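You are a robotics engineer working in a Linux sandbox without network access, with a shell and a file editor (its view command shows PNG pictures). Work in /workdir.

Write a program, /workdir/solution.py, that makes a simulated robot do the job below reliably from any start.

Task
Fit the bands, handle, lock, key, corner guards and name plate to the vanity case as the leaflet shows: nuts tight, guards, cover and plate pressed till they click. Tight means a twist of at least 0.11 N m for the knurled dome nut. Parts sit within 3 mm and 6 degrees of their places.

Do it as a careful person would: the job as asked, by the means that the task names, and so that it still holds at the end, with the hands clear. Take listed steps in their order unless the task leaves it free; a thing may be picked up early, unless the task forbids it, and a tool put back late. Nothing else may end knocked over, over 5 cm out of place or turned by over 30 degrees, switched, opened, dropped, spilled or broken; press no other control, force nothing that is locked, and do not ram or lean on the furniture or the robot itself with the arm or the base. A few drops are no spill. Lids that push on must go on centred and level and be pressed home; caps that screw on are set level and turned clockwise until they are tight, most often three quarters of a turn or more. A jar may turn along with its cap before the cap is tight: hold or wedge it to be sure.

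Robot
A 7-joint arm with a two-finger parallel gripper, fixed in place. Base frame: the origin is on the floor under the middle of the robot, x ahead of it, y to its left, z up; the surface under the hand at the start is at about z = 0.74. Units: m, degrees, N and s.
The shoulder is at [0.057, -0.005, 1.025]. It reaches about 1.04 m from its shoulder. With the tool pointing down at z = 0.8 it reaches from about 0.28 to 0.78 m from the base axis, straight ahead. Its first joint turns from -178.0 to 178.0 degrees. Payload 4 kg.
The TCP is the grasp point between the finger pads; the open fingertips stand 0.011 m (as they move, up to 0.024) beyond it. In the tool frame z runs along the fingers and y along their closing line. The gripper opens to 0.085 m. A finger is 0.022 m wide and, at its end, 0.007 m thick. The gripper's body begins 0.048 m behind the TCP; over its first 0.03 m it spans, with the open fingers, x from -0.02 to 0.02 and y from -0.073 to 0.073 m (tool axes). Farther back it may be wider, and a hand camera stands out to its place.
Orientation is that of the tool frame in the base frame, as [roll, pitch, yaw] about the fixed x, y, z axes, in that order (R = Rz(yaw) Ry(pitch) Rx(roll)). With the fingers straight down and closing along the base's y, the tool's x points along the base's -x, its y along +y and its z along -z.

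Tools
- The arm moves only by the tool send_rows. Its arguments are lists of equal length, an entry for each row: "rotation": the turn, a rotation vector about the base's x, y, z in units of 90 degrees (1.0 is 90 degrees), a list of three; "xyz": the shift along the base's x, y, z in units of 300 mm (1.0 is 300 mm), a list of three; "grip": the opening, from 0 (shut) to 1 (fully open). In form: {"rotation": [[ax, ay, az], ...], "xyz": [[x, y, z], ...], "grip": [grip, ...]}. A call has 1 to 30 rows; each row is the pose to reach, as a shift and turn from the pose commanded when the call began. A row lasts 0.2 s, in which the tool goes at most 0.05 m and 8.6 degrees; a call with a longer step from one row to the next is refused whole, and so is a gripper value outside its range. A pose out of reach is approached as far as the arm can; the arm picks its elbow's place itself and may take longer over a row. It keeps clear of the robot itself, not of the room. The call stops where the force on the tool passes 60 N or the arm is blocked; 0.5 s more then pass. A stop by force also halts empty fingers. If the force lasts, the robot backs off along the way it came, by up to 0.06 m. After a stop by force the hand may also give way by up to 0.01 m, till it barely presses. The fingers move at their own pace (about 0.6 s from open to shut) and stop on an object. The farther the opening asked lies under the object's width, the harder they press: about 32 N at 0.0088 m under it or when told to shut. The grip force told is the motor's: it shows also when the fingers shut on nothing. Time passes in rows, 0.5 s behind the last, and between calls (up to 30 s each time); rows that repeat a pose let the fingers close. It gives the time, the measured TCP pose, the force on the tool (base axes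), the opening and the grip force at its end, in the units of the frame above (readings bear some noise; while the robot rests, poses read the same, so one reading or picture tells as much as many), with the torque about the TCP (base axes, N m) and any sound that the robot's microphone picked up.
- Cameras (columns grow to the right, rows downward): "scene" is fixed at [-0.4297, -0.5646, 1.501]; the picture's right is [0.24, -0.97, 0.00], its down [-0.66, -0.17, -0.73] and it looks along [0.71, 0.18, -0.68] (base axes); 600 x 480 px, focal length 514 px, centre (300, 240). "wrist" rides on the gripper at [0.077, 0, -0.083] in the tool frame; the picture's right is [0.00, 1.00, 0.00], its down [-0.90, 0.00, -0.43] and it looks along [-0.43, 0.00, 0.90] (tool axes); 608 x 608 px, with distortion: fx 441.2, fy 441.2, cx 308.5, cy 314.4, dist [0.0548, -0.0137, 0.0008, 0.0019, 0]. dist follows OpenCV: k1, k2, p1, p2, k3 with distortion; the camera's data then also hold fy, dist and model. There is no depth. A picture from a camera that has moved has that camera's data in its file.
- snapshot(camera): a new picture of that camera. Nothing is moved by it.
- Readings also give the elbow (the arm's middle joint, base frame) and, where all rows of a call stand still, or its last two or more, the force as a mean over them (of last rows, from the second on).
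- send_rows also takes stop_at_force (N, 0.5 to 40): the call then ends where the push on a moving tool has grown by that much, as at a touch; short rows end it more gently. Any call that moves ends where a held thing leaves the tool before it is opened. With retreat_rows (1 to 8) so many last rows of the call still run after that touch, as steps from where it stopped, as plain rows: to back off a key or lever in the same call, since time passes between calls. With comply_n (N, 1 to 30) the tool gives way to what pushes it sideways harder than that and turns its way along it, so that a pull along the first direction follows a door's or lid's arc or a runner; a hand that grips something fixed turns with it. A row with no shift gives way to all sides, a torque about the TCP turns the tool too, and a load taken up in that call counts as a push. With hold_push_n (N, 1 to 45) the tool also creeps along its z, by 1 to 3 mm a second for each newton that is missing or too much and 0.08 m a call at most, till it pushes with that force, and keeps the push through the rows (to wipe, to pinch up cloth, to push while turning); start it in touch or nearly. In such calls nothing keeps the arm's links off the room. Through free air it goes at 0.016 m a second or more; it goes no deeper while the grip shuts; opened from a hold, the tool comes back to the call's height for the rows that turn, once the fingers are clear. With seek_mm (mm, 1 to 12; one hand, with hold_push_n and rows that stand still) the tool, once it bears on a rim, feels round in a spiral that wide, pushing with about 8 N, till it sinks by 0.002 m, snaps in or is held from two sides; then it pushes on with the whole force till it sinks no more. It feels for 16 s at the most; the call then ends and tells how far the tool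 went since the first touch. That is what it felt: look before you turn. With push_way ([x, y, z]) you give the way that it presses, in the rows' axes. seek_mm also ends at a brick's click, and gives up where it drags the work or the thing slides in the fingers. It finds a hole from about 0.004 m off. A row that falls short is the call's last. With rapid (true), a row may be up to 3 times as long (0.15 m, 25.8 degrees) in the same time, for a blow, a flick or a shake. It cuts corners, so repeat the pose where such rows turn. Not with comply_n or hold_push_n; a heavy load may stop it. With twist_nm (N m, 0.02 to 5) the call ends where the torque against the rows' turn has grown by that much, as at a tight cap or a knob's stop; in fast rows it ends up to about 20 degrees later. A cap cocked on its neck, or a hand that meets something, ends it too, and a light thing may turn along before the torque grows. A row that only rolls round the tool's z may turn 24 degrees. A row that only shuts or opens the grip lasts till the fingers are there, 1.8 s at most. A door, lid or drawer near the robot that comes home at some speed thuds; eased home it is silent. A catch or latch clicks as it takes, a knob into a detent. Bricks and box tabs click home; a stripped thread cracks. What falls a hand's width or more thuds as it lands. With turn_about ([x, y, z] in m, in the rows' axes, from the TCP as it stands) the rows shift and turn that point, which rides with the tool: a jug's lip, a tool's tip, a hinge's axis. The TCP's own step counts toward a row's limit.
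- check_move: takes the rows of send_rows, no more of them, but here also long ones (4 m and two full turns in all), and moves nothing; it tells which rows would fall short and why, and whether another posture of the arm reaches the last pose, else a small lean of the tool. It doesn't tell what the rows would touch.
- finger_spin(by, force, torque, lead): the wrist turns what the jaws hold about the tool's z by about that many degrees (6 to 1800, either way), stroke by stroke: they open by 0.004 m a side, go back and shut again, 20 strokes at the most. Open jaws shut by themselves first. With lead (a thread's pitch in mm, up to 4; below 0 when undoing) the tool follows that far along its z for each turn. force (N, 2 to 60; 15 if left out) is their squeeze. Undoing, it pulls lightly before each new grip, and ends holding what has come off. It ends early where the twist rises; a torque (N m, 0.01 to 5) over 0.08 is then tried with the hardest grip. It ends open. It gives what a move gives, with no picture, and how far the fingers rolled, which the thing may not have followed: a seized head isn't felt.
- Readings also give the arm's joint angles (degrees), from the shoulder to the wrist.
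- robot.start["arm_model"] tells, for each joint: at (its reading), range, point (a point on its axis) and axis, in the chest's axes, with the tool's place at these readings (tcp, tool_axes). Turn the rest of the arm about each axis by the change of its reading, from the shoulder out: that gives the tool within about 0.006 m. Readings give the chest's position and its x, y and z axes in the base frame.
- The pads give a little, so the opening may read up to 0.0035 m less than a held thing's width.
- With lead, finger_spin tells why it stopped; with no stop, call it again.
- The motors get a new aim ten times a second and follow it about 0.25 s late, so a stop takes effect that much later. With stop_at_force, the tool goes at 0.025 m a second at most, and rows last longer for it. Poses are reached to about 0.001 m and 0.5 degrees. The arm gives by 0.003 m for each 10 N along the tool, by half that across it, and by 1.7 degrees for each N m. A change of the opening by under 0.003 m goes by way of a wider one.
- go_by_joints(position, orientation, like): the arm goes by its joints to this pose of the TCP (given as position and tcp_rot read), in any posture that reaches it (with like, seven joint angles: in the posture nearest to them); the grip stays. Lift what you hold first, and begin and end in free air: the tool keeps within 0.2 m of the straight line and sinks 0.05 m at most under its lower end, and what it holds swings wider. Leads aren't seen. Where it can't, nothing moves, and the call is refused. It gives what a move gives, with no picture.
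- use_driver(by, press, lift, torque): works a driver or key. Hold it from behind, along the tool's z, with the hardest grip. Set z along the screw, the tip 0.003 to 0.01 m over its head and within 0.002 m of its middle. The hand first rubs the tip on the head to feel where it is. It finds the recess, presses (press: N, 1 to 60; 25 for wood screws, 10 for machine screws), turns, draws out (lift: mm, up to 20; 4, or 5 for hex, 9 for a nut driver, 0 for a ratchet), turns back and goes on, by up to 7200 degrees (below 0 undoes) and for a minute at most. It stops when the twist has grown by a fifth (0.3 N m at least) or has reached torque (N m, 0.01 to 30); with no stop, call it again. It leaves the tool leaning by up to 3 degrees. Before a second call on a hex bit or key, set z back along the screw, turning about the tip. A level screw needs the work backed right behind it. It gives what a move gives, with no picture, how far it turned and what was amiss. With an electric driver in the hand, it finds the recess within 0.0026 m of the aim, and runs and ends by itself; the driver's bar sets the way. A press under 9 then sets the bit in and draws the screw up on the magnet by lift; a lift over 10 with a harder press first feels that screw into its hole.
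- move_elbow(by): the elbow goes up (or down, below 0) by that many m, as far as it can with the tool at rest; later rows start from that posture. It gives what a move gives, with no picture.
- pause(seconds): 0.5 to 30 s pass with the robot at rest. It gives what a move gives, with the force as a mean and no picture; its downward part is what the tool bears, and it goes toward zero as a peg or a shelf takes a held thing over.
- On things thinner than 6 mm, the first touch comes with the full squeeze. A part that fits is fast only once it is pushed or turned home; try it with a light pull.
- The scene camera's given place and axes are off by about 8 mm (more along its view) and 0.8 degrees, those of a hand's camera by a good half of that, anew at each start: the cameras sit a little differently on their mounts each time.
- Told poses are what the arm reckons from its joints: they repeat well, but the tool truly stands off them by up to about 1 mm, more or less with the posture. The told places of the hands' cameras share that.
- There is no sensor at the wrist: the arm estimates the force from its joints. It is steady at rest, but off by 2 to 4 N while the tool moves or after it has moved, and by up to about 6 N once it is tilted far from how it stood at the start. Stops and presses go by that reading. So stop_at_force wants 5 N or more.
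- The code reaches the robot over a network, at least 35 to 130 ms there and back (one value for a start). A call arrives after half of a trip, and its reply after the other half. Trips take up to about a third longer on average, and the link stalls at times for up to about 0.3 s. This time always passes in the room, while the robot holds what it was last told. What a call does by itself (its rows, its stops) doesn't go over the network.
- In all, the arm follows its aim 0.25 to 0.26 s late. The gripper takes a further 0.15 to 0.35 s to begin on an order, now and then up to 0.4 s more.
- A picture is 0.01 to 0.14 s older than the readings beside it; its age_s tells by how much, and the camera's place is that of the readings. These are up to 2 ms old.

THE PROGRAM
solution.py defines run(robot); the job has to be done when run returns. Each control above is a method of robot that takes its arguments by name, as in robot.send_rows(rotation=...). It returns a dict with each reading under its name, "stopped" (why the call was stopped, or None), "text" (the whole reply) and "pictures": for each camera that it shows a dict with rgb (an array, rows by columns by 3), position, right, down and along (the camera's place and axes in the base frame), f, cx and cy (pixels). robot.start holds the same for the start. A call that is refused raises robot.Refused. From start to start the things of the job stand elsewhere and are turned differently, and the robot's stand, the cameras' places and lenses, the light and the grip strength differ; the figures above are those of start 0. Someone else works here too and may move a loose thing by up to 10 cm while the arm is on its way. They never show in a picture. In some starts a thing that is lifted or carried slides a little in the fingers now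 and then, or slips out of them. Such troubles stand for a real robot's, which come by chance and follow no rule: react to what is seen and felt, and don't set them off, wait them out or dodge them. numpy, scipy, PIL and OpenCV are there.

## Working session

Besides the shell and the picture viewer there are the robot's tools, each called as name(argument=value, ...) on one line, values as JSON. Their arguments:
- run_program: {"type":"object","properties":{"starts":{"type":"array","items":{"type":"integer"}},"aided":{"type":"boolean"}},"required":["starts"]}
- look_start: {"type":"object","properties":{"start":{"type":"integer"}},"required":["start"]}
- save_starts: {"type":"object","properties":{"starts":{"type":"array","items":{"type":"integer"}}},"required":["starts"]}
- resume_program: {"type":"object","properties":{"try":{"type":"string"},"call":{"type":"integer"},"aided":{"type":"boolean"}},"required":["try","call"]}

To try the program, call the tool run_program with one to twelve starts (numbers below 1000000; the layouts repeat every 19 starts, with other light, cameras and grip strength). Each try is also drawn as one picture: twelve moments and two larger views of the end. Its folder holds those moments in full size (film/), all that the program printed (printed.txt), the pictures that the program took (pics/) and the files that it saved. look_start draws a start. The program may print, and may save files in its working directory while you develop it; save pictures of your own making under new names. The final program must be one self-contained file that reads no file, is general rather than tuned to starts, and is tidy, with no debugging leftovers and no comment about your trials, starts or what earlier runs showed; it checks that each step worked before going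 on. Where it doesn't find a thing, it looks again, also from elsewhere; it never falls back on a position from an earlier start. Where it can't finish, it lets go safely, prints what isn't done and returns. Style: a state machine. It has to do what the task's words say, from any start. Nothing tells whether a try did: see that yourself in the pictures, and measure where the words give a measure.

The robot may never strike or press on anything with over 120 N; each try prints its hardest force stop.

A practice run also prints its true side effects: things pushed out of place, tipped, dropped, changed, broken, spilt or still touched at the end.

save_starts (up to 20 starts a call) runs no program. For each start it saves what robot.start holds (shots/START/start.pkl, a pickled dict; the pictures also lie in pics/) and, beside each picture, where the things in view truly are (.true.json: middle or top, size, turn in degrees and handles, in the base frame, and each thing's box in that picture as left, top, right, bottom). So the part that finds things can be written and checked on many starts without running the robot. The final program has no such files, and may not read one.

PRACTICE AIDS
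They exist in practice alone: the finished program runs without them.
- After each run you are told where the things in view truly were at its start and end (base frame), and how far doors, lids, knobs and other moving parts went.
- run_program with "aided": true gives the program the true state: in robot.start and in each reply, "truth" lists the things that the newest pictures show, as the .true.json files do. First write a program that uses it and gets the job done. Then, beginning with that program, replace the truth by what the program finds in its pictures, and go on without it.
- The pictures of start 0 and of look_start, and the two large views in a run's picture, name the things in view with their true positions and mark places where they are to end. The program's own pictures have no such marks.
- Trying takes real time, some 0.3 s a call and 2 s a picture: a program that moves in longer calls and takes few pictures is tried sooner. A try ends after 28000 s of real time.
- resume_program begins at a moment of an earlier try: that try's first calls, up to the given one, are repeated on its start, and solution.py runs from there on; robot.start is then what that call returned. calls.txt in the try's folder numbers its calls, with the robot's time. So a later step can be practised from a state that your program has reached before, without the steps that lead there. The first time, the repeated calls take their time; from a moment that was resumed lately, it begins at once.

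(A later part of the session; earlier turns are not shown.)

```bash
cd /workdir && cat src/c_parts.py
```

```text
# ---------------------------------------------------------------- the kit (sizes in mm)

@dataclass
class Pinch:
    """A way to have a part between the pads."""
    centre: tuple           # the point midway between the pads
    spin: float             # the closing line, as a turn of the part's y about its z
    width: float
    depth: float            # how far past the centre the fingertips should reach
    floor: float = None     # a level of the part that the fingertips have to stay above
    cost: float = 0.0
    under: float = 0.0      # how far the fingertips may reach below the part's foot
    flat: bool = True       # whether the pads lie on flat faces, which square the part up
    roll: float = 0.0       # how far the closing line rises out of the part's level
    bite: float = 0.2       # how far inside the pads' rim the centre has to be

    @property
    def axes(self):
        return shift(*np.multiply(self.centre, MM)) @ turn("z", self.spin) @ turn("x", 180 + self.roll)


@dataclass(eq=False)
class Kind:
    name: str
    shape: Shape
    material: str
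    symmetry: float         # the turn about z after which the part is the same; 0 if it is round
    pinches: list
    rests: list             # how it can lie: the lean of its z, and the heading in it of the side that is up
    entry: float            # how far over its seat it first meets the case
    fastening: str = None
    faintness: float = 0.0  # by how much its outline shows worse than that of other parts

    def lying(self, tilt, side):
        """The pose in which it leans so, with its middle over the origin and its foot at z = 0."""
        T = turn("y", -tilt) @ turn("z", -side) @ shift(*-self.shape.middle)
        return moved(T, -UP * apply(T, self.shape.corners)[:, 2].min())

    def twins(self, T):
        """All poses in which the part stands as it does at T."""
        return [T @ turn("z", a) for a in np.arange(0, 360, self.symmetry or 15)]

    def attitudes(self):
        """Poses with the part's middle at the origin, in which it is turned every way that can be told apart."""
        lengthwise = turn("z", 90 * np.ptp(self.shape.corners, axis=0)[:2].argmax()) @ shift(*-self.shape.middle)
        step, steepest = min(20, 0.42 / self.shape.radius), 50 if self.shape.radius > 0.035 else 80
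        for pitch in range(-75 * (self.symmetry == 360), steepest if self.symmetry else 1, 15):
            spins = np.arange(0, 360 if pitch or self.symmetry == 360 else 180, step / np.cos(np.radians(pitch)))
            for spin, roll in itertools.product(spins, np.arange(0, 360, 22.5)):
                yield turn("z", spin) @ turn("y", pitch) @ turn("x", roll) @ lengthwise

    @property
    def resting_ups(self):
        """The directions in the part that are up as it lies in its various ways, the usual one first."""
        return np.array([twin[2, :3] for rest in self.rests for twin in self.twins(self.lying(*rest))])

    def toppled(self, ups):
        """The directions in the part that end up on top if it is let go with these on top, and how far it falls."""
        centre = np.average(self.shape.cores, axis=0, weights=self.shape.volumes)
        arms = self.shape.corners[ConvexHull(self.shape.corners).vertices] - centre
        ends = ups
        for _ in range(400):
            foot = arms[(ends @ arms.T).argmin(axis=1)]
            ends = unit(ends + 0.02 * unit(foot - ends * np.sum(foot * ends, axis=1, keepdims=True)))
        return ends, (ends @ arms.T).min(axis=1) - (ups @ arms.T).min(axis=1)

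    def tipped(self, T, up, share=1.0):
        """The pose after the part has tipped over its lowest corner, so much of the way till this direction is up."""
        foot = shift(*min(apply(T, self.shape.corners), key=itemgetter(2)))
        T = foot @ between(np.eye(4), righting(T[:3, :3] @ up), share) @ inv(foot) @ T
        return moved(T, (foot[2, 3] - apply(T, self.shape.corners)[:, 2].min()) * UP)

    def misfit(self, A, B):
        """Distance and angle between two poses of the part, its symmetry allowed for."""
        distance = np.linalg.norm(apply(A, self.shape.middle) - apply(B, self.shape.middle))
        if not self.symmetry:
            return distance, lean(A[:3, :3].T @ B[:3, 2])
        return distance, min(gap(A, twin)[1] for twin in self.twins(B))


def guard_shape():
    wall = np.array([[x, y, z] for x in (0, 3)
                     for y, z in ((3, 0), (-27.5, 0), (-27.5, -10), (-17.8, -17.8), (3, -17.8))])
    top = np.array([[x, y, z] for z in (0, 3)
                    for x, y in ((3, 3), (-27.5, 3), (-27.5, -18.5), (-18.5, -27.5), (3, -27.5))])
    knob = lathe([(9.47, 3), (9.47, 11.25), (6.5, 14.7), (3.9, 15.5), (0.5, 16)], -13.75, -13.75)
    return Shape([top, wall, wall[:, [1, 0, 2]], knob], spacing=1)


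def handle_shape():
    angle = np.radians([4, 17, 31, 45, 60, 75, 90, 105, 120, 135, 149, 163, 176])
    radius = np.array([50.35, 49.8, 48.8, 47.4, 44.65, 41.65, 40.25])
    path = np.r_[radius, radius[-2::-1]][:, None] * np.c_[np.cos(angle), np.sin(angle)] + (0, 0.3)
    section = ring(6.9, 0, sides=16)
    hoops = [np.c_[x + section[:, 0] * dz, section[:, 1], z - section[:, 0] * dx]
             for (x, z), (dx, dz) in zip(path, unit(np.gradient(path, axis=0)))]
    tabs = [box(s * 44.1, s * 89.6, -8.9, 8.9, 0, 3.4) for s in (1, -1)]
    lips = [box(s * 84.3, s * 89.6, -8.9, 8.9, 3.4, 7.2) for s in (1, -1)]
    return Shape(tabs + lips + [np.vstack(pair) for pair in zip(hoops, hoops[1:])], creases=0.3)


def key_shape():
    head = np.array([[s * x, y, z] for s in (1, -1) for y in (-1.1, 1.1)
                     for x, z in ((3.4, 15.7), (10.7, 23.3), (10.7, 32.3), (7.2, 35.9))])
    return Shape([head, slab(6.8, 2.2, 0.8, 15.7)], spacing=1, creases=1)


def stud_holes(z):
    return [ring(3.27, z, 0, y) for y in (-28, 28)]


GUARD = Kind("corner guard", guard_shape(), "brass", 360,
             [Pinch((-13.75, -13.75, 8), a, 19, 4, 3, flat=False) for a in range(0, 180, 15)]
             + [Pinch((-12.25, -12.25, -3), 45, 43.5, 8, cost=2, flat=False)]
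             + [Pinch((-12.25, -4, -1), 90, 31, 8, cost=2), Pinch((-4, -12.25, -1), 0, 31, 8, cost=2)],
             [(42.2, 45), (131, 180), (131, 270), (116, 45), (146, 225), (90, 0), (90, 90), (90, 180), (90, 270)], 18, "press")
STITCHES = [np.array([[x, -80, 4], [x, 80, 4]]) for x in (-11.25, 11.25)]
BAND = Kind("band", Shape([slab(27.5, 169.3, 0, 4)], stud_holes(4), STITCHES, under=stud_holes(0)), "leather", 180,
            [Pinch((0, y, 2), 90, 28, 4, cost=abs(y) / 15, under=3) for y in (0, -15, 15, -45, 45, -72, 72)], [(0, 0), (180, 0)], 23)
SADDLE = Kind("saddle", Shape([box(-10.85, 10.85, s * 9.85, s * 38.75, 0, 7.75) for s in (1, -1)]
                              + [slab(21.7, 19.7, 0, 3.3)], stud_holes(7.75), under=stud_holes(0), spacing=1), "steel", 180,
              [Pinch((0, 0, 2), 90, 22, 4, under=3), Pinch((0, 0, 4), 0, 78, 4, cost=3)], [(0, 0), (180, 0), (90, 0)], 19)
HANDLE = Kind("handle", handle_shape(), "leather", 180,
              [Pinch((0, 0, 40.5), 0, 14, 9, cost=abs(roll) / 30, flat=False, roll=roll, bite=2) for roll in range(-75, 91, 15)]
              + [Pinch((s * x, 0, z), -90 * s, width, 6, cost=4, flat=False, roll=roll, bite=2)
                 for s in (1, -1) for x, z, width, roll in ((66, 4, 47.5, 0), (46.2, 14.4, 17, 21), (40.6, 24.5, 17, 37))],
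              [(0, 0), (93, 90)], 5)
BRIDGE = Kind("bridge", Shape([slab(19.8, 77.6, 0, 3.5), np.vstack([slab(14, 19.4, 3.5, 10.5), slab(11, 16.4, 3.5, 12)])],
                              stud_holes(3.5), under=stud_holes(0), spacing=1), "brass", 180,
              [Pinch((0, 0, 8.5), 0, 19.5, 3.5, 4), Pinch((0, 0, 8.5), 90, 14, 3.5, 4),
               Pinch((0, 0, 2), 90, 20, 2, cost=1), Pinch((0, 0, 2), 0, 78, 4, cost=4)], [(0, 0), (180, 0), (113, 0)], 11)
NUT_WIDTH, NUT_HEIGHT, NUT_TRAVEL, THREAD_PITCH = 18.0, 15.6, 4.7, 0.8
NUT = Kind("nut", Shape([lathe([(8.93, 0), (8.93, 9), (6.6, 12.65), (3.8, 14.7), (2, 15.6)])], under=[ring(2.9, 0)], spacing=1), "brass", 0,
           [Pinch((0, 0, 5.5), a, NUT_WIDTH, 3.5) for a in range(0, 180, 15)], [(0, 0), (90, 0), (180, 0)], 8, "screw")
BARREL = Kind("lock barrel", Shape([slab(29.2, 17.2, 0, 9.1), slab(18.3, 12.3, 9.1, 20.7)], [frame(9.5, 3.6, 20.7)],
                                   spacing=1, creases=1), "dark", 180,
              [Pinch((0, 0, 16), 0, 12.5, 5, 9.5), Pinch((0, 0, 16), 90, 18.5, 5, 9.5, cost=0.3),
               Pinch((0, 0, 5), 90, 30, 5, cost=2), Pinch((0, 0, 5), 0, 18, 5, cost=2)], [(0, 0), (96, 90), (115, 0), (180, 0)], 10)
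PLATE = Kind("name plate", Shape([slab(49.4, 23.2, 0, 6.45)], [frame(42.2, 16.3, 7.2)], under=[frame(45, 19, 0)], spacing=1), "label", 180,
             [Pinch((0, 0, 4), 0, 24, 3), Pinch((0, 0, 4), 90, 50, 3, cost=0.5)], [(0, 0), (180, 90), (90, 90)], 3, "press")
COVER = Kind("lock cover", Shape(walls(42.3, 30.4, 37, 25, 0, 10.4) + walls(42.3, 30.4, 20.7, 14.85, 10.4, 13.4), spacing=1), "brass", 180,
             [Pinch((0, 0, 8), 0, 31, 5), Pinch((0, 0, 8), 90, 43, 5, cost=0.3)], [(0, 0), (180, 90), (90, 90), (90, 0)], 21, "press")
KEY = Kind("key", key_shape(), "steel", 180,
           [Pinch((0, 0, 29), 0, 2.2, 7), Pinch((0, 0, 28), 90, 22, 5, cost=2, under=3)], [(90, 90), (0, 0)], 12, faintness=0.12)

WAISTS = {BAND: 2.0, NUT: 4.5, PLATE: 3.2}      # the levels about which parts can be overturned and look much the same
BAND_STITCHES = Shape([], seams=STITCHES, mute=[slab(27, 169, 0, 4)])
NUT_BORE = Shape([], under=[ring(2.9, 0)], mute=[slab(12, 12, 0, 9)], spacing=1)

CASE_SIZE = np.array([300, 170, 85])
STUDS = [(x, y) for x in (-70, 70) for y in (-28, 28)]
LOCK_Y, PLATE_Y = -56, 54
CASE = Shape([lathe([(2.5, 0), (2.5, 19.8), (1.7, 22.5)], x, y, 12) for x, y in STUDS],
             [ring(4, 0.2, x, y) for x in (-135.9, 135.9) for y in (-70.95, 70.95)]
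             + [frame(44.4, 18.4, 2.8, 0, PLATE_Y), frame(36.3, 24.3, 9.45, 0, LOCK_Y), frame(30.9, 18.9, 9.45, 0, LOCK_Y)],
             [frame(286, 156, 0)], [slab(36.3, 24.3, 0, 9.45, 0, LOCK_Y)], spacing=2)
CASE_BODY = Shape([slab(*CASE_SIZE[:2], -CASE_SIZE[2], 0), *(solid / MM for solid in CASE.solids)], spacing=3)
CASE_TRIM = CASE.solids + [MM * solid for solid in (
    slab(45, 19, 0, 3, 0, PLATE_Y), *(slab(30, 6, -85, 0, x, y) for x in (-70, 70) for y in (-86, 86)))]

BOARD = slab(248.3, 308.4, 0, 9)
RAIL_TRAY = Shape([BOARD] + [slab(229, width, 9, 18, 0, y) for y, width in ((-104.8, 7.7), (-20, 7.7), (57.9, 5.8), (93.8, 5.8))],
                  spacing=3)
KEY_STAND = (74.65, -9.8)
KEY_RACK = Shape([slab(29.5, 6.15, 9, 21, KEY_STAND[0], KEY_STAND[1] + y) for y in (-4.8, 4.8)], spacing=3)
BLOCK_TRAY = Shape([BOARD, slab(139, 13.6, 9, 18, -40, 57.1), *(solid / MM for solid in KEY_RACK.solids)]
                   + [slab(25.6, 25.6, 9, 31, x, -111.6) for x in (-88, -30, 28, 86)], spacing=3)
LEAFLET_LEAN = shift(z=6) @ turn("y", 30)
LEAFLET = Shape([apply(LEAFLET_LEAN, box(0, 3, -211, 211, 0, 298))], spacing=4)
LEAFLET_STAND = Shape([np.vstack([box(-4, 152, -211, 211, 0, 0), box(145, 152, -211, 211, 265, 265)]),
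                       box(152, 191, -211, 211, 0, 6)], spacing=5)
KEY_LEANINGS = [shift(z=5 * MM) @ turn("x", a) @ shift(z=-5 * MM) for a in (0, -3.5, 3.5)]     # in its slot
HOLDERS = {HANDLE: SADDLE, KEY: BARREL}     # parts that go into other parts, which have some play


def seat(x, y, z, spin=0):
    return shift(x * MM, y * MM, z * MM) @ turn("z", spin)


TRAY_SEATS = {KEY: seat(*KEY_STAND, 9), PLATE: seat(-40, 57.1, 18)}     # on the tray with the blocks
LEAFLET_STEPS = (
    [(GUARD, seat(x, y, -1, spin)) for x, y, spin in ((150, 85, 0), (-150, 85, 90), (-150, -85, 180), (150, -85, 270))]
    + [(BAND, seat(x, 0, 0)) for x in (-70, 70)]
    + [(SADDLE, seat(x, 0, 4)) for x in (-70, 70)]
    + [(HANDLE, seat(0, 0, 7.4))]
    + [(BRIDGE, seat(x, 0, 12)) for x in (-70, 70)]
    + [(NUT, seat(x, y, 16)) for x, y in STUDS]
    + [(BARREL, seat(0, LOCK_Y, 0)), (PLATE, seat(0, PLATE_Y, 0)), (COVER, seat(0, LOCK_Y, 0)), (KEY, seat(0, LOCK_Y, 9))])
```

```bash
cd /workdir && cat src/h_job.py
```

```text
# ---------------------------------------------------------------- the job

class State(Enum):
    SURVEY = auto()         # find the case and the leaflet from high up
    CALIBRATE = auto()      # work out how the hand's camera sits, and find the parts
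    CHOOSE = auto()         # choose the part for the leaflet's next step
    SEARCH = auto()         # look for a part whose place is not known
    INSPECT = auto()        # measure how the part lies
    PLAN = auto()           # choose a grasp and a seat
    DRAG = auto()           # pull a part that cannot be taken into the open
    PICK = auto()
    SET_ASIDE = auto()      # put the part down where it can be taken in a better way
    ALIGN = auto()          # bring the part over its seat by sight
    INSERT = auto()         # lower it by touch
    PRESS = auto()
    SCREW = auto()          # run a nut down its stud
    TIGHTEN = auto()
    VERIFY = auto()
    REVIEW = auto()         # look the finished case over
    CENTRE = auto()
    RECOVER = auto()
    FINISH = auto()
    END = auto()


TABLE_GUESS = 0.74
SURVEY_HEIGHT = 0.48
SURVEY_STOPS = [(0.43, a) for a in (54, 18, -18, -54)] + [(0.70, a) for a in (-60, -36, -12, 12, 36, 60)]
CALIBRATION_STOPS = ((0.27, -140, 25), (0.25, -70, 8), (0.25, 0, 30), (0.22, 0, 0), (0.25, 70, 8), (0.27, 140, 25))
PATIENCE = 10               # setbacks in one step after which the job is given up
TOLERANCE = 3 * MM, 6.0


class Job:
    """A state machine: each state is a method that gives the next state or raises Setback."""

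    def __init__(self, robot):
        self.arm = Arm(robot)
        self.todo = list(LEAFLET_STEPS)
        self.table = None
        self.cast = np.zeros(2)
        self.views = []         # the latest pictures of what is being worked on
        self.part = None
        self.grasp = None
        self.step = None        # the leaflet's step that the part is on its way to, if it is not to be set aside
        self.held = None        # the pose of the part in the tool's frame
        self.stroke = None      # the tool's pose in the case's frame as it begins a stroke on the seated nut
        self.slack = 0.0        # how far (mm) the nut still has to go down
        self.astray = None      # where a part that has gone missing was last known to be
        self.setbacks = self.reviews = 0
        self.attempts = 0       # at fitting the part as it is held now

    def run(self):
        state = State.SURVEY
        state = getattr(self, "first", state)  #DBG
        while state is not State.END:
            dbg("==", state.name, self.todo and self.todo[0][0].name); keep(self, state.name)  #DBG
            try:
                state = getattr(self, state.name.lower())()
            except (Setback, self.arm.robot.Refused) as setback:
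                dbg("SETBACK", state.name, self.todo and self.todo[0][0].name, setback)  #DBG
                self.setbacks += 1
                if state is State.FINISH:
                    state = State.END
                elif self.setbacks < PATIENCE:
                    state = State.RECOVER
                else:
                    print(f"Giving up: {setback}.")
                    state = State.FINISH
        if self.todo:
            print("Not done:", ", ".join(kind.name for kind, _ in self.todo))

    # ------------------------------------------------------------ looking

    def look(self):
        view = self.arm.look()
        view.balance(self.cast)
        return view

    def look_at(self, points, distance, count=2, without=None):
        """Pictures of the points from so many sides."""
        arm, views = self.arm, []
        for _ in range(count):
            T = viewpoint(points, distance, self.table.room(without), arm, [view.eye for view in views])
            arm.travel(T, self.table.room())
            if self.held is None and arm.asked < WIDE_OPEN:
                arm.grip(WIDE_OPEN)
            views.append(self.look())
        return views

    def sweep(self, middle):
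        """Pictures from high up of the table to both sides of a heading."""
        self.arm.line(moved(self.arm.aim, UP * max(TABLE_GUESS + 0.37 - self.arm.aim[2, 3], 0)))
        views = []
        for radius, bearing in SURVEY_STOPS:
            eye = shift(*SHOULDER[:2], TABLE_GUESS + SURVEY_HEIGHT) @ turn("z", middle + bearing) @ shift(radius)
            T = eye @ turn("z", -90) @ turn("x", 180) @ inv(CAMERA_MOUNT)
            if joints_for(T) is not None:
                self.arm.jump(T)
                views.append(self.look())
        return views

    def see_case(self, views, part=None):
        """Follow the case, which may have slid a little; tell if it shows about where it was."""
        table = self.table
        things = [thing for thing in table.mounted() + table.loose if table.on_case(thing)]
        things += [part] if part else []
        if self.held is not None:
            things.append(Thing(self.part.shape, views[-1].tool @ self.held))
        views = [view.screened([planes for thing in things for planes in thing.planes]) for view in views]
        guess = table.standing(table.case.pose)
        found = fit(CASE, views, guess, leeway(0.7, 0.25, 0.05, 0.2))
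        if found.score < 0.7 and found.length > 300:
            guesses = [guess @ turn("z", a) for a in (0, -1, 1, -2, 2, -4, 4)]
            slid = home_in(CASE, views, guesses, 0.02, leeway(3, 0.25, 0.05, 1))
            found = slid if slid.score > found.score + 0.05 and slid.length > 300 else found
        dbg("case", found, inv(table.case.pose) @ found.pose)  #DBG
        seen = found.length > 100 and found.score > (0.5 if found.length > 300 else 0.7)
        if seen:
            table.case.pose = found.pose
        return seen

    def check_case(self):
        """Step back to see the whole case, and find it anew if it has been moved."""
        table = self.table
        for distance in (0.27, 0.42, 0.27):
            views = self.look_at(apply(table.case.pose, CASE.corners), distance, 1)
            if distance > 0.4:
                found = find_case(views, table.level)
                dbg("CASE ANEW", found)  #DBG
                if found.score > 0.25:
                    table.case.pose = table.standing(found.pose)
            elif self.see_case(views):
                return
        raise Setback("the case is not to be seen")

    def see_held(self, view):
        """Measure how the part sits in the fingers, where it may have slid or swung."""
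        part, pinch = self.part, self.grasp.pinch
        if not self.arm.holds(pinch.width):
            raise Setback(f"the {part.kind.name} is not in the fingers")
        guess = view.tool @ self.held
        middle = apply(guess, part.shape.middle)
        view = view.among_fingers(screens([self.table.case, *self.table.mounted()], view.eye, middle, part.shape.radius))
        if pinch.width < 3:
            return self.see_edge_on(view)
        axes = view.tool @ shift(*(self.held @ pinch.axes)[:3, 3])
        play = 0.3 if pinch.flat else 2

        def fit_from(T, along, deep, swing):
            return fit(part.shape, [view], T, np.r_[along * MM, 0.5 * MM, deep * MM, np.radians([play, swing, play])], axes=axes)

        slides = [axes @ shift(x * MM, 0, z * MM) @ turn("y", a) @ inv(axes) @ guess
                  for x, z, a in itertools.product(range(-9, 10, 3), range(-6, 7, 3), (-24, -14, -6, 0, 6, 14, 24))]
        slides.sort(key=lambda T: -nearness(part.shape, view, T))
        fits = [(fit_from(guess, 1, 0.05, 0.2), 0.11 * pinch.flat), (fit_from(guess, 2, 0.4, 3 if part.kind.symmetry else 0.3), 0.07)]
        slid = [fit_from(T, 3, 1.5, 6) for T in slides[:7]]
        fits += [(f, 0.0 if between_pads(part.shape, inv(view.tool) @ f.pose, pinch.width) else -0.3) for f in slid]
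        evidence = [agreement(part.shape, [view], f.pose, 2.5, (0.3, 1))[0] + likelier for f, likelier in fits]
        found, _ = fits[np.argmax(evidence)]
        dbg("held", found, inv(axes) @ found.pose @ inv(guess) @ axes, "alt", *evidence[:2], max(evidence[2:]))  #DBG
        if np.argmax(evidence) > 1: dbg("SLID", part.kind.name)  #DBG
        shot(view, [(part.shape, found.pose)], "held")  #DBG
        if found.score < 0.3:
            raise Setback(f"the {part.kind.name} does not sit in the fingers as it should")
        self.hold(inv(view.tool) @ found.pose)

    def see_edge_on(self, view):
        """The key shows only its edge between the pads, which tells no more than how far its tip has moved."""
        def evidence(x):
            share, length = agreement(self.part.shape, [view], view.tool @ shift(x * MM) @ self.held, 1.5)
            return (share - 0.33) * length + (x == 0) * (6 if self.attempts else 22)

        x = max(np.arange(-9, 9.1, 0.5), key=evidence)
        dbg("held edge on", float(x), "SLID" * bool(x))  #DBG
        self.hold(shift(x * MM) @ self.held)

    def see_holders(self, view):
        """How far the parts that this one goes into sit off their seats, as a move in the case's frame."""
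        table, places, offsets = self.table, [], []
        for holder, thing in zip(table.fitted, table.mounted()):
            if holder.kind is HOLDERS.get(self.part.kind):
                others = [table.case, Thing(self.part.shape, view.tool @ self.held), *table.mounted(holder)]
                seen = view.screened(screens(others, view.eye, thing.middle, thing.shape.radius))
                found = fit(thing.shape, [seen], table.case.pose @ holder.place, leeway(0.5, 0.03, 0.05, 1), (4, 3, 2))
                dbg("holder", found, inv(table.case.pose @ holder.place) @ found.pose, inv(holder.place) @ holder.pose)  #DBG
                at = inv(table.case.pose) @ found.pose if found.score > 0.5 else holder.pose
                places.append(holder.place[:2, 3])
                offsets.append(np.clip((at - holder.place)[:2, 3], -0.8 * MM, 0.8 * MM))
        if not places:
            return np.eye(4)
        span = places[-1] - places[0]
        return shift(*np.mean(offsets, axis=0)) @ turn("z", heading(span + offsets[-1] - offsets[0]) - heading(span))

    def see_fitted(self, part, views):
        """The fit of a part near its seat."""
        table = self.table
        place = table.case.pose @ part.place
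        others = [table.case, *table.loose, *table.mounted(part)]
        middle = apply(place, part.shape.middle)
        views = [view.screened(screens(others, view.eye, middle, part.shape.radius)) for view in views]
        if part.kind is KEY:
            fits = [fit(part.shape, views, place @ leaning, leeway(0.7, 0.4, 0.2, 0.3)) for leaning in KEY_LEANINGS]
        else:
            fits = [fit(part.shape, views, place @ shift(x * MM), leeway(2, 0.4, 0.4, 2)) for x in (0, -3, 3)]
        found = max(fits, key=lambda f: f.score + 0.03 * (f is fits[0]))
        dbg("fitted", part.kind.name, found, inv(place) @ found.pose)  #DBG
        shot(views[0], [(part.shape, found.pose), (CASE, table.case.pose)], "verify")  #DBG
        return found

    # ------------------------------------------------------------ states that find things

    def survey(self):
        scene = View(self.arm.robot.snapshot(camera="scene")["pictures"]["scene"])
        rough, = spot_oblong([scene], "red", TABLE_GUESS + CASE_SIZE[2] * MM, *CASE_SIZE[:2])
        self.views = self.sweep(heading((rough.pose if rough.score > 0.3 else self.arm.pose)[:3, 3] - SHOULDER))
        self.cast = self.cast + colour_cast(self.views)
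        for view in self.views:
            view.balance(self.cast)
        case = find_case(self.views, TABLE_GUESS)
        dbg("case", case)  #DBG
        if case.score < 0.2:
            raise Setback("the case is not to be seen")
        self.table = Table(case.pose)
        self.table.fixtures += find_leaflet(self.views, self.table.level)
        return State.CALIBRATE

    def calibrate(self):
        """Find how the hand's camera sits from pictures of the case, and then all things in the pictures so far."""
        case, room = self.table.case.pose, self.table.room()
        views, fits = [], []
        for distance, facing, tilt in CALIBRATION_STOPS:
            facing += heading(case[:3, 3] - SHOULDER)
            poses = [aimed(case[:3, 3], case[:3, 3] + d * (turn("z", facing) @ turn("y", a))[:3, 2], facing)
                     for d in (distance, distance + 0.05) for a in (tilt, tilt - 12, tilt + 12)]
            free = [T for T in poses if joints_for(T) is not None and room.clearance(T, WIDE_OPEN) > 45]
            if free:
                self.arm.travel(free[0], room)
                views.append(self.look())
                guesses = [moved(case, z * UP) @ turn("z", a + b) for z in (0, -0.008, 0.008) for a in (0, 180) for b in (0, -2, 2)]
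                fits.append(home_in(CASE, views[-1:], guesses, 0.025, leeway(10, 10, 2, 2)))
                dbg("calibration", fits[-1])  #DBG
        good = [(view, found.pose) for view, found in zip(views, fits) if found.score > 0.7]
        if len(good) < 4:
            raise Setback("the case is not where it was")
        self.arm.camera_error, case = hand_eye(*zip(*good))
        dbg("hand eye", self.arm.camera_error, case)  #DBG
        self.views += views
        for view in self.views:
            view.camera = view.tool @ CAMERA_MOUNT @ self.arm.camera_error
        self.table = table = Table(case)
        table.fixtures += find_leaflet(self.views, table.level)
        table.trays = find_trays(self.views, table.level)
        table.bare = floor_map(self.views, "table", table.level) > 0
        table.look_on_trays(self.views)
        table.take_stock(self.views)
        dbg("stock", len(table.fixtures), len(table.trays), len(table.loose), *table.loose)  #DBG
        return State.CHOOSE

    def choose(self):
        if not self.todo:
            return State.REVIEW
        parts = [part for part in self.table.loose if part.kind is self.todo[0][0]]
        if not parts or self.astray is not None:
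            return State.SEARCH
        self.part = max(parts, key=lambda part: part.score - 0.2 * len(part.failed) + 9 * self.table.on_case(part))
        return State.INSPECT

    def search(self):
        """Look for a part: round its last place, over the whole table, and closely at all that is like it."""
        table, kind = self.table, self.todo[0][0]
        known = list(table.loose)

        def turns_up(place=None, distance=0.0):
            if place is not None:
                place = np.r_[place[:2], table.ground(place) + 0.01]
                with contextlib.suppress(Setback):
                    views = self.look_at(place + ring(distance / 4.5, 0, sides=8), distance, 3)
                    table.seek(kind, views, place, [T for T, _ in self.seats(kind)[::24 if kind is NUT else 1]])
            self.part = next((part for part in table.loose if part.kind is kind and part not in known), None)
            return self.part is not None

        def elsewhere():
            views = self.sweep(heading(table.case.pose[:3, 3] - SHOULDER) + wrap(11 * self.setbacks + 11, 36))
< truncated lines 285-380 >
...art.pose @ grasp.tool @ shift(z=-0.035), table.room())
        view = self.look()
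        found = table.refine(part, [view, *self.views], part.pose)
        share, length = agreement(part.shape, table.unblocked([view], part.middle, part.shape.radius, part), found.pose, 2)
        dbg("before grasp", found, (share, length))  #DBG
        if length > 40 and share < 0.4:
            raise Setback(f"the {part.kind.name} has been moved")
        part.pose = found.pose
        take = part.pose @ grasp.tool
        arm.line(take @ shift(z=-0.018))
        if arm.feel(take, 8, 0.004) and gap(arm.pose, take)[0] > (2 + grasp.pinch.under) * MM:
            raise Setback("the fingers have met something")
        if grasp.pinch.under and table.room(part).clearance(take, width) < 1.6:
            arm.grip(width + 2.5)
            arm.feel(moved(arm.aim, -3 * MM * UP), 5)
        dbg("at grasp", inv(take) @ arm.pose)  #DBG
        overlap = (apply(part.pose, part.shape.corners)[:, 2].max() - apply(take, corners_of(hand_boxes(width)))[:, 2].min()) / MM
        squeeze = np.clip(4 * overlap - 6, 4, 10)
        squeeze = getattr(self, "squeeze", lambda s: s)(squeeze)  #DBG
        arm.grip(width - squeeze)
        dbg("SQUEEZE", part.kind.name, float(width), overlap, lean(-take[:3, 2]), float(squeeze), arm.opening)  #DBG
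        if not arm.holds(width):
            raise Setback(f"the fingers have missed the {part.kind.name}")
        table.loose.remove(part)
        self.hold(shift(z=(inv(arm.pose) @ take)[2, 3]) @ inv(grasp.tool))
        self.attempts = 0
        if arm.feel(moved(arm.aim, 0.03 * UP), 8, 0.005):
            arm.feel(take, 8)
            self.let_go()
            goal = min((T for T, _ in self.seats(part.kind)), key=lambda T: np.dot(gap(T, part.pose), (1 / MM, 0.1)))
            if gap(goal, part.pose)[0] > 7 * MM:
                raise Setback(f"the {part.kind.name} is stuck")
            self.assign(goal)
            self.slack = np.inf
            return State.TIGHTEN if part.kind is NUT else State.VERIFY
        if not arm.holds(width):
            raise Setback(f"the {part.kind.name} is not in the fingers")
        part.failed.pop()
        return State.ALIGN if self.step else State.SET_ASIDE

    def set_aside(self):
        arm, goal = self.arm, self.grasp.goal
        arm.travel(moved(goal @ inv(self.held), 0.035 * UP), self.table.room())
        if not self.attempts:
            self.see_held(self.look())
        arm.line(moved(goal @ inv(self.held), (0.03 if self.attempts else 0.012) * UP))
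        arm.feel(moved(goal @ inv(self.held), -0.014 * UP), 5)
        self.part.shifts, self.part.turned_by = self.part.shifts + 1, self.grasp
        room, width = self.table.room(), self.grasp.pinch.width
        self.let_go(next((spare for spare in (26, 18, 11) if room.clearance(arm.pose, min(width + spare, WIDE_OPEN)) > 0.3), LET_GO))
        kind, T = self.part.kind, self.part.pose
        self.part.pose = kind.tipped(T, kind.toppled(T[2:3, :3])[0][0])
        return State.INSPECT

    def over_seat(self, height):
        """The tool's pose with the part so high (mm) over its seat; a guard comes in from outside its corner."""
        aside = np.clip(height / 12, 0, 1.7) * MM if self.part.kind is GUARD else 0
        return self.grasp.goal @ shift(aside, aside, height * MM) @ inv(self.held)

    def height(self):
        """How high (mm) the held part is over its seat."""
        return (inv(self.grasp.goal) @ self.arm.pose @ self.held)[2, 3] / MM

    def leeway_up(self):
        """How high (mm) over its seat the part may come to a stop and yet be in."""
        kind = self.part.kind
        return NUT_TRAVEL + 3.3 if kind is NUT else 1.5 if kind.fastening else max(1.5, kind.entry / 3)

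    def align(self):
        arm, part, grasp, table = self.arm, self.part, self.grasp, self.table
        grasp.goal, checked = table.case.pose @ part.place, False
        for height in part.kind.entry + np.array([45, 6, 6, 6, 6]):
            if gap(arm.aim, self.over_seat(height))[0] > 0.015:
                arm.travel(self.over_seat(part.kind.entry + 45), table.room())
            if height < part.kind.entry + 10 and arm.feel(self.over_seat(height), 8, 0.005):
                raise Setback(f"something is in the way of the {part.kind.name}")
            view = self.look()
            self.see_held(view)
            if not self.see_case([view]) and not checked:
                self.check_case()
                checked = True
            grasp.goal = table.case.pose @ self.see_holders(view) @ part.place
            if best_place(inv(self.held), [(grasp.goal, 0.0)], table.room(), grasp.pinch.width, {0: 6},
                          self.leeway_up() + 1, 0.0)[1] is None:
                self.attempts += 1
                raise Setback(f"the {part.kind.name} cannot be fitted as it is held")
            distance, angle = gap(self.over_seat(height), arm.aim)
            if height < part.kind.entry + 10 and distance < 2.5 * MM and angle < 3:
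                return State.INSERT
        raise Setback(f"the {part.kind.name} does not keep still")

    def insert(self):
        arm, kind = self.arm, self.part.kind
        seated = self.leeway_up()
        arm.clicks = 0
        arm.line(self.over_seat(kind.entry + 3))
        arm.feel(self.over_seat(-4), 6)
        dbg("lowered", kind.name, inv(self.grasp.goal) @ arm.pose @ self.held, arm.clicks, arm.stopped[:20])  #DBG
        if not arm.clicks and self.height() > seated:
            arm.push(8, seek_mm=2 + min(self.setbacks, 2) + (kind is KEY))
            dbg("SOUGHT", kind.name, inv(self.grasp.goal) @ arm.pose @ self.held, arm.clicks, arm.stopped)  #DBG
        if not arm.clicks and kind is not NUT:
            self.see_held(self.look())
            dbg("seated", inv(self.grasp.goal) @ arm.pose @ self.held)  #DBG
            askew = kind.misfit(arm.pose @ self.held, self.grasp.goal)[1] > TOLERANCE[1]
            if askew or not -2.6 < self.height() < seated + 0.8:
                raise Setback(f"the {kind.name} does not go in")
        if kind.fastening:
            return State.SCREW if kind.fastening == "screw" else State.PRESS
        if kind is HANDLE:
            arm.feel(self.over_seat(self.height() + 0.7), 8, 0.001)
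        self.let_go()
        return State.VERIFY

    def press(self):
        """Press the part till it clicks: first as it is held, then with the fingertips on top of it."""
        arm = self.arm
        for force in (10, 18):
            if not arm.clicks:
                arm.push(force)
                dbg("PUSHED", force, self.height(), arm.clicks)  #DBG
        holding = arm.pose
        self.let_go()
        if not arm.clicks:
            above = arm.aim
            arm.grip(self.grasp.pinch.width - 14)
            arm.feel(holding, 6, 0.004)
            for force in (15, 25, 35):
                if not arm.clicks:
                    arm.push(force)
                    dbg("PRESSED", force, inv(holding) @ arm.pose, arm.clicks)  #DBG
            arm.line(above, step=0.012)
        if not arm.clicks:
            raise Setback(f"the {self.part.kind.name} has not clicked")
        return State.VERIFY

    def over_nut(self, height):
        """The tool's pose at the start of a stroke on a nut that is so high (mm) over its seat."""
        return moved(self.table.case.pose @ self.stroke, height * MM * UP)

    def straddle(self, height):
        """Bring the open fingers down round the nut by sight, since the case slides a little as it is worked on."""
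        arm = self.arm
        if not self.see_case([self.look()]):
            self.check_case()
        arm.grip(NUT_WIDTH + LET_GO)
        arm.travel(self.over_nut(height + 20), self.table.room())
        if arm.feel(self.over_nut(height), 8, 0.004) and gap(arm.pose, self.over_nut(height))[0] > 3 * MM:
            raise Setback("the fingers do not go round the nut")

    def screw(self):
        """Start the nut on its thread and run it down, with some strokes to spare."""
        arm = self.arm
        if self.held is not None:
            arm.push(4, STROKE)
            self.let_go()
            self.slack = NUT_TRAVEL
        self.straddle(self.slack)
        for height in np.arange(self.slack, -THREAD_PITCH / 4, -THREAD_PITCH * 3 * STROKE / 360):
            if not arm.ratchet(self.over_nut(max(height, 0)), 3, STROKE, NUT_WIDTH + LET_GO):
                break
            getattr(self, "probe", int)()  #DBG
        arm.grip(NUT_WIDTH + LET_GO)
        arm.line(moved(arm.aim, 0.035 * UP), step=0.012)
        return State.TIGHTEN

    def tighten(self):
        """Tighten the nut, and feel from its height over the bridge whether it has come home.

        The fingers alone slip on the nut before it is safely tight, so for these strokes their tips
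        press the bridge down; the stack then springs back against the nut.
        """
        arm, part = self.arm, self.part
        self.straddle(0)
        levels = []
        for _ in range(3):
            arm.push(5)
            arm.grip(0)
            levels.append(arm.push(8, STROKE)[2, 3])
            arm.grip(NUT_WIDTH + LET_GO)
            arm.follow([self.over_nut(2) @ turn("z", a) for a in np.linspace(STROKE, 0, 7)], tied=True)
            getattr(self, "probe", int)()  #DBG
        arm.line(self.over_nut(30), step=0.012)
        arm.grip(0)
        arm.feel(self.over_nut(8), 5, 0.003)
        before, self.slack = self.slack, (arm.push(5)[2, 3] - np.median(levels)) / MM - NUT_HEIGHT
        dbg("nut rest", self.slack, (np.array(levels) - self.over_nut(0)[2, 3]) / MM)  #DBG
        arm.line(self.over_nut(35), step=0.012)
        arm.grip(NUT_WIDTH + LET_GO)
        part.pose = self.table.case.pose @ part.place @ shift(z=max(self.slack, 0) * MM)
        stalled = before - self.slack < 0.25
        if -1.3 < self.slack < (1 if stalled else 0.1):
            return State.VERIFY
        if stalled or self.slack < 0:
            raise Setback("the nut has not taken the thread")
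        return State.SCREW

    def verify(self):
        part, table = self.part, self.table
        table.loose.remove(part)
        try:
            for count in (2, 3) if part.kind is KEY else (0, 2):
                corners = apply(part.pose, part.shape.corners)
                views = self.look_at(corners, 0.18 + 0.6 * part.shape.radius, count) or [self.look()]
                self.see_case(views, part)
                found = self.see_fitted(part, views)
                distance, angle = part.kind.misfit(found.pose, table.case.pose @ part.place)
                if found.score > 0.5 and distance < TOLERANCE[0] - 0.5 * MM and angle < TOLERANCE[1] - 1:
                    break
            else:
                raise Setback(f"the {part.kind.name} does not sit in its place")
        except Setback:
            table.loose.append(part)
            raise
        part.pose = inv(table.case.pose) @ found.pose
        table.fitted.append(part)
        self.todo = [step for step in self.todo if step is not self.step]
        self.setbacks = 0
        return State.CHOOSE

    def review(self):
        """See that all parts are still in their places; the handle and the key are free to have moved."""
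        table = self.table
        views = self.look_at(apply(table.case.pose, CASE.corners), 0.27, 3)
        self.see_case(views)
        self.reviews += 1
        for part in table.fitted:
            found = self.see_fitted(part, views)
            off = inv(table.case.pose @ part.place) @ found.pose
            if part.kind is HANDLE and abs(off[0, 3]) > 1.5 * MM and found.score > 0.5 and self.reviews < 3:
                self.part, part.pose = part, inv(table.case.pose) @ found.pose
                return State.CENTRE
            if part.kind is KEY and self.reviews < 3 and (found.score < 0.4 or gap(off, np.eye(4))[1] > TOLERANCE[1] - 1):
                self.part, part.pose, self.step = part, found.pose, (KEY, part.place)
                table.fitted.remove(part)
                table.loose.append(part)
                self.todo.append(self.step)
                return State.VERIFY
        return State.FINISH

    def centre(self):
        """Slide the handle back to the middle of its saddles."""
        arm, part, table = self.arm, self.part, self.table
        at, goal = table.case.pose @ part.pose, table.case.pose @ part.place
        grasp = self.grasp = best_grasp(part.kind, [(at, 0.0)], [(goal, 0.0)], table.room(part))
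        if grasp.goal is None:
            raise Setback("there is no way to take the handle")
        arm.grip(grasp.opening)
        arm.travel(at @ grasp.tool @ shift(z=-0.035), table.room())
        if not arm.feel(at @ grasp.tool, 8, 0.004):
            arm.grip(grasp.pinch.width - 10)
            arm.feel(moved(arm.aim, -(inv(goal) @ at)[0, 3] * goal[:3, 0]), 6, 0.001)
            arm.grip(grasp.opening)
        arm.line(arm.aim @ shift(z=-0.035), step=0.012)
        return State.REVIEW

    # ------------------------------------------------------------ states for when something has gone wrong

    def recover(self):
        """Back away, and go on with the part that is still in the hand or else with empty fingers."""
        arm, table = self.arm, self.table
        if table is None or table.bare is None:
            return State.SURVEY
        arm.rest()
        if self.held is not None and arm.opening < arm.asked + 0.9:
            self.astray = apply(arm.pose @ self.held, self.part.shape.middle)
            self.hold(None)
        if self.held is None:
            if table.room().clearance(arm.pose, arm.opening) < 15:
                arm.grip(max(arm.opening + 4, self.grasp and self.grasp.opening or 0))
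                arm.line(arm.aim @ shift(z=-0.04), step=0.012)
            return State.CHOOSE
        if table.room().clearance(arm.pose, arm.opening, arm.load) < 15:
            arm.feel(moved(arm.aim, 0.04 * UP), 10, 0.005)
        self.attempts += 1
        if self.step and self.attempts < 3:
            return State.ALIGN
        tumble = Tumble(self.part.kind, self.part.pose)
        spots = [(place, cost + 3 * (np.linalg.norm(place - self.grasp.goal[:3, 3]) < 0.05))
                 for place, cost in table.free_spots(self.part)]
        self.grasp.goal = tumble.goal(inv(self.held), arm.opening, spots, self.seats(self.part.kind), table.room())
        self.step = None
        return State.FINISH if self.grasp.goal is None else State.SET_ASIDE

    def finish(self):
        """Put down what is still in the hand, and take the hand clear of everything."""
        arm = self.arm
        if self.held is not None:
            arm.feel(moved(arm.aim, (self.table.level - arm.aim[2, 3]) * UP), 5, 0.005)
            self.let_go()
        arm.line(moved(arm.aim, np.clip(TABLE_GUESS + 0.25 - arm.aim[2, 3], 0, 0.15) * UP))
        return State.END


def run(robot):
    Job(robot).run()
```

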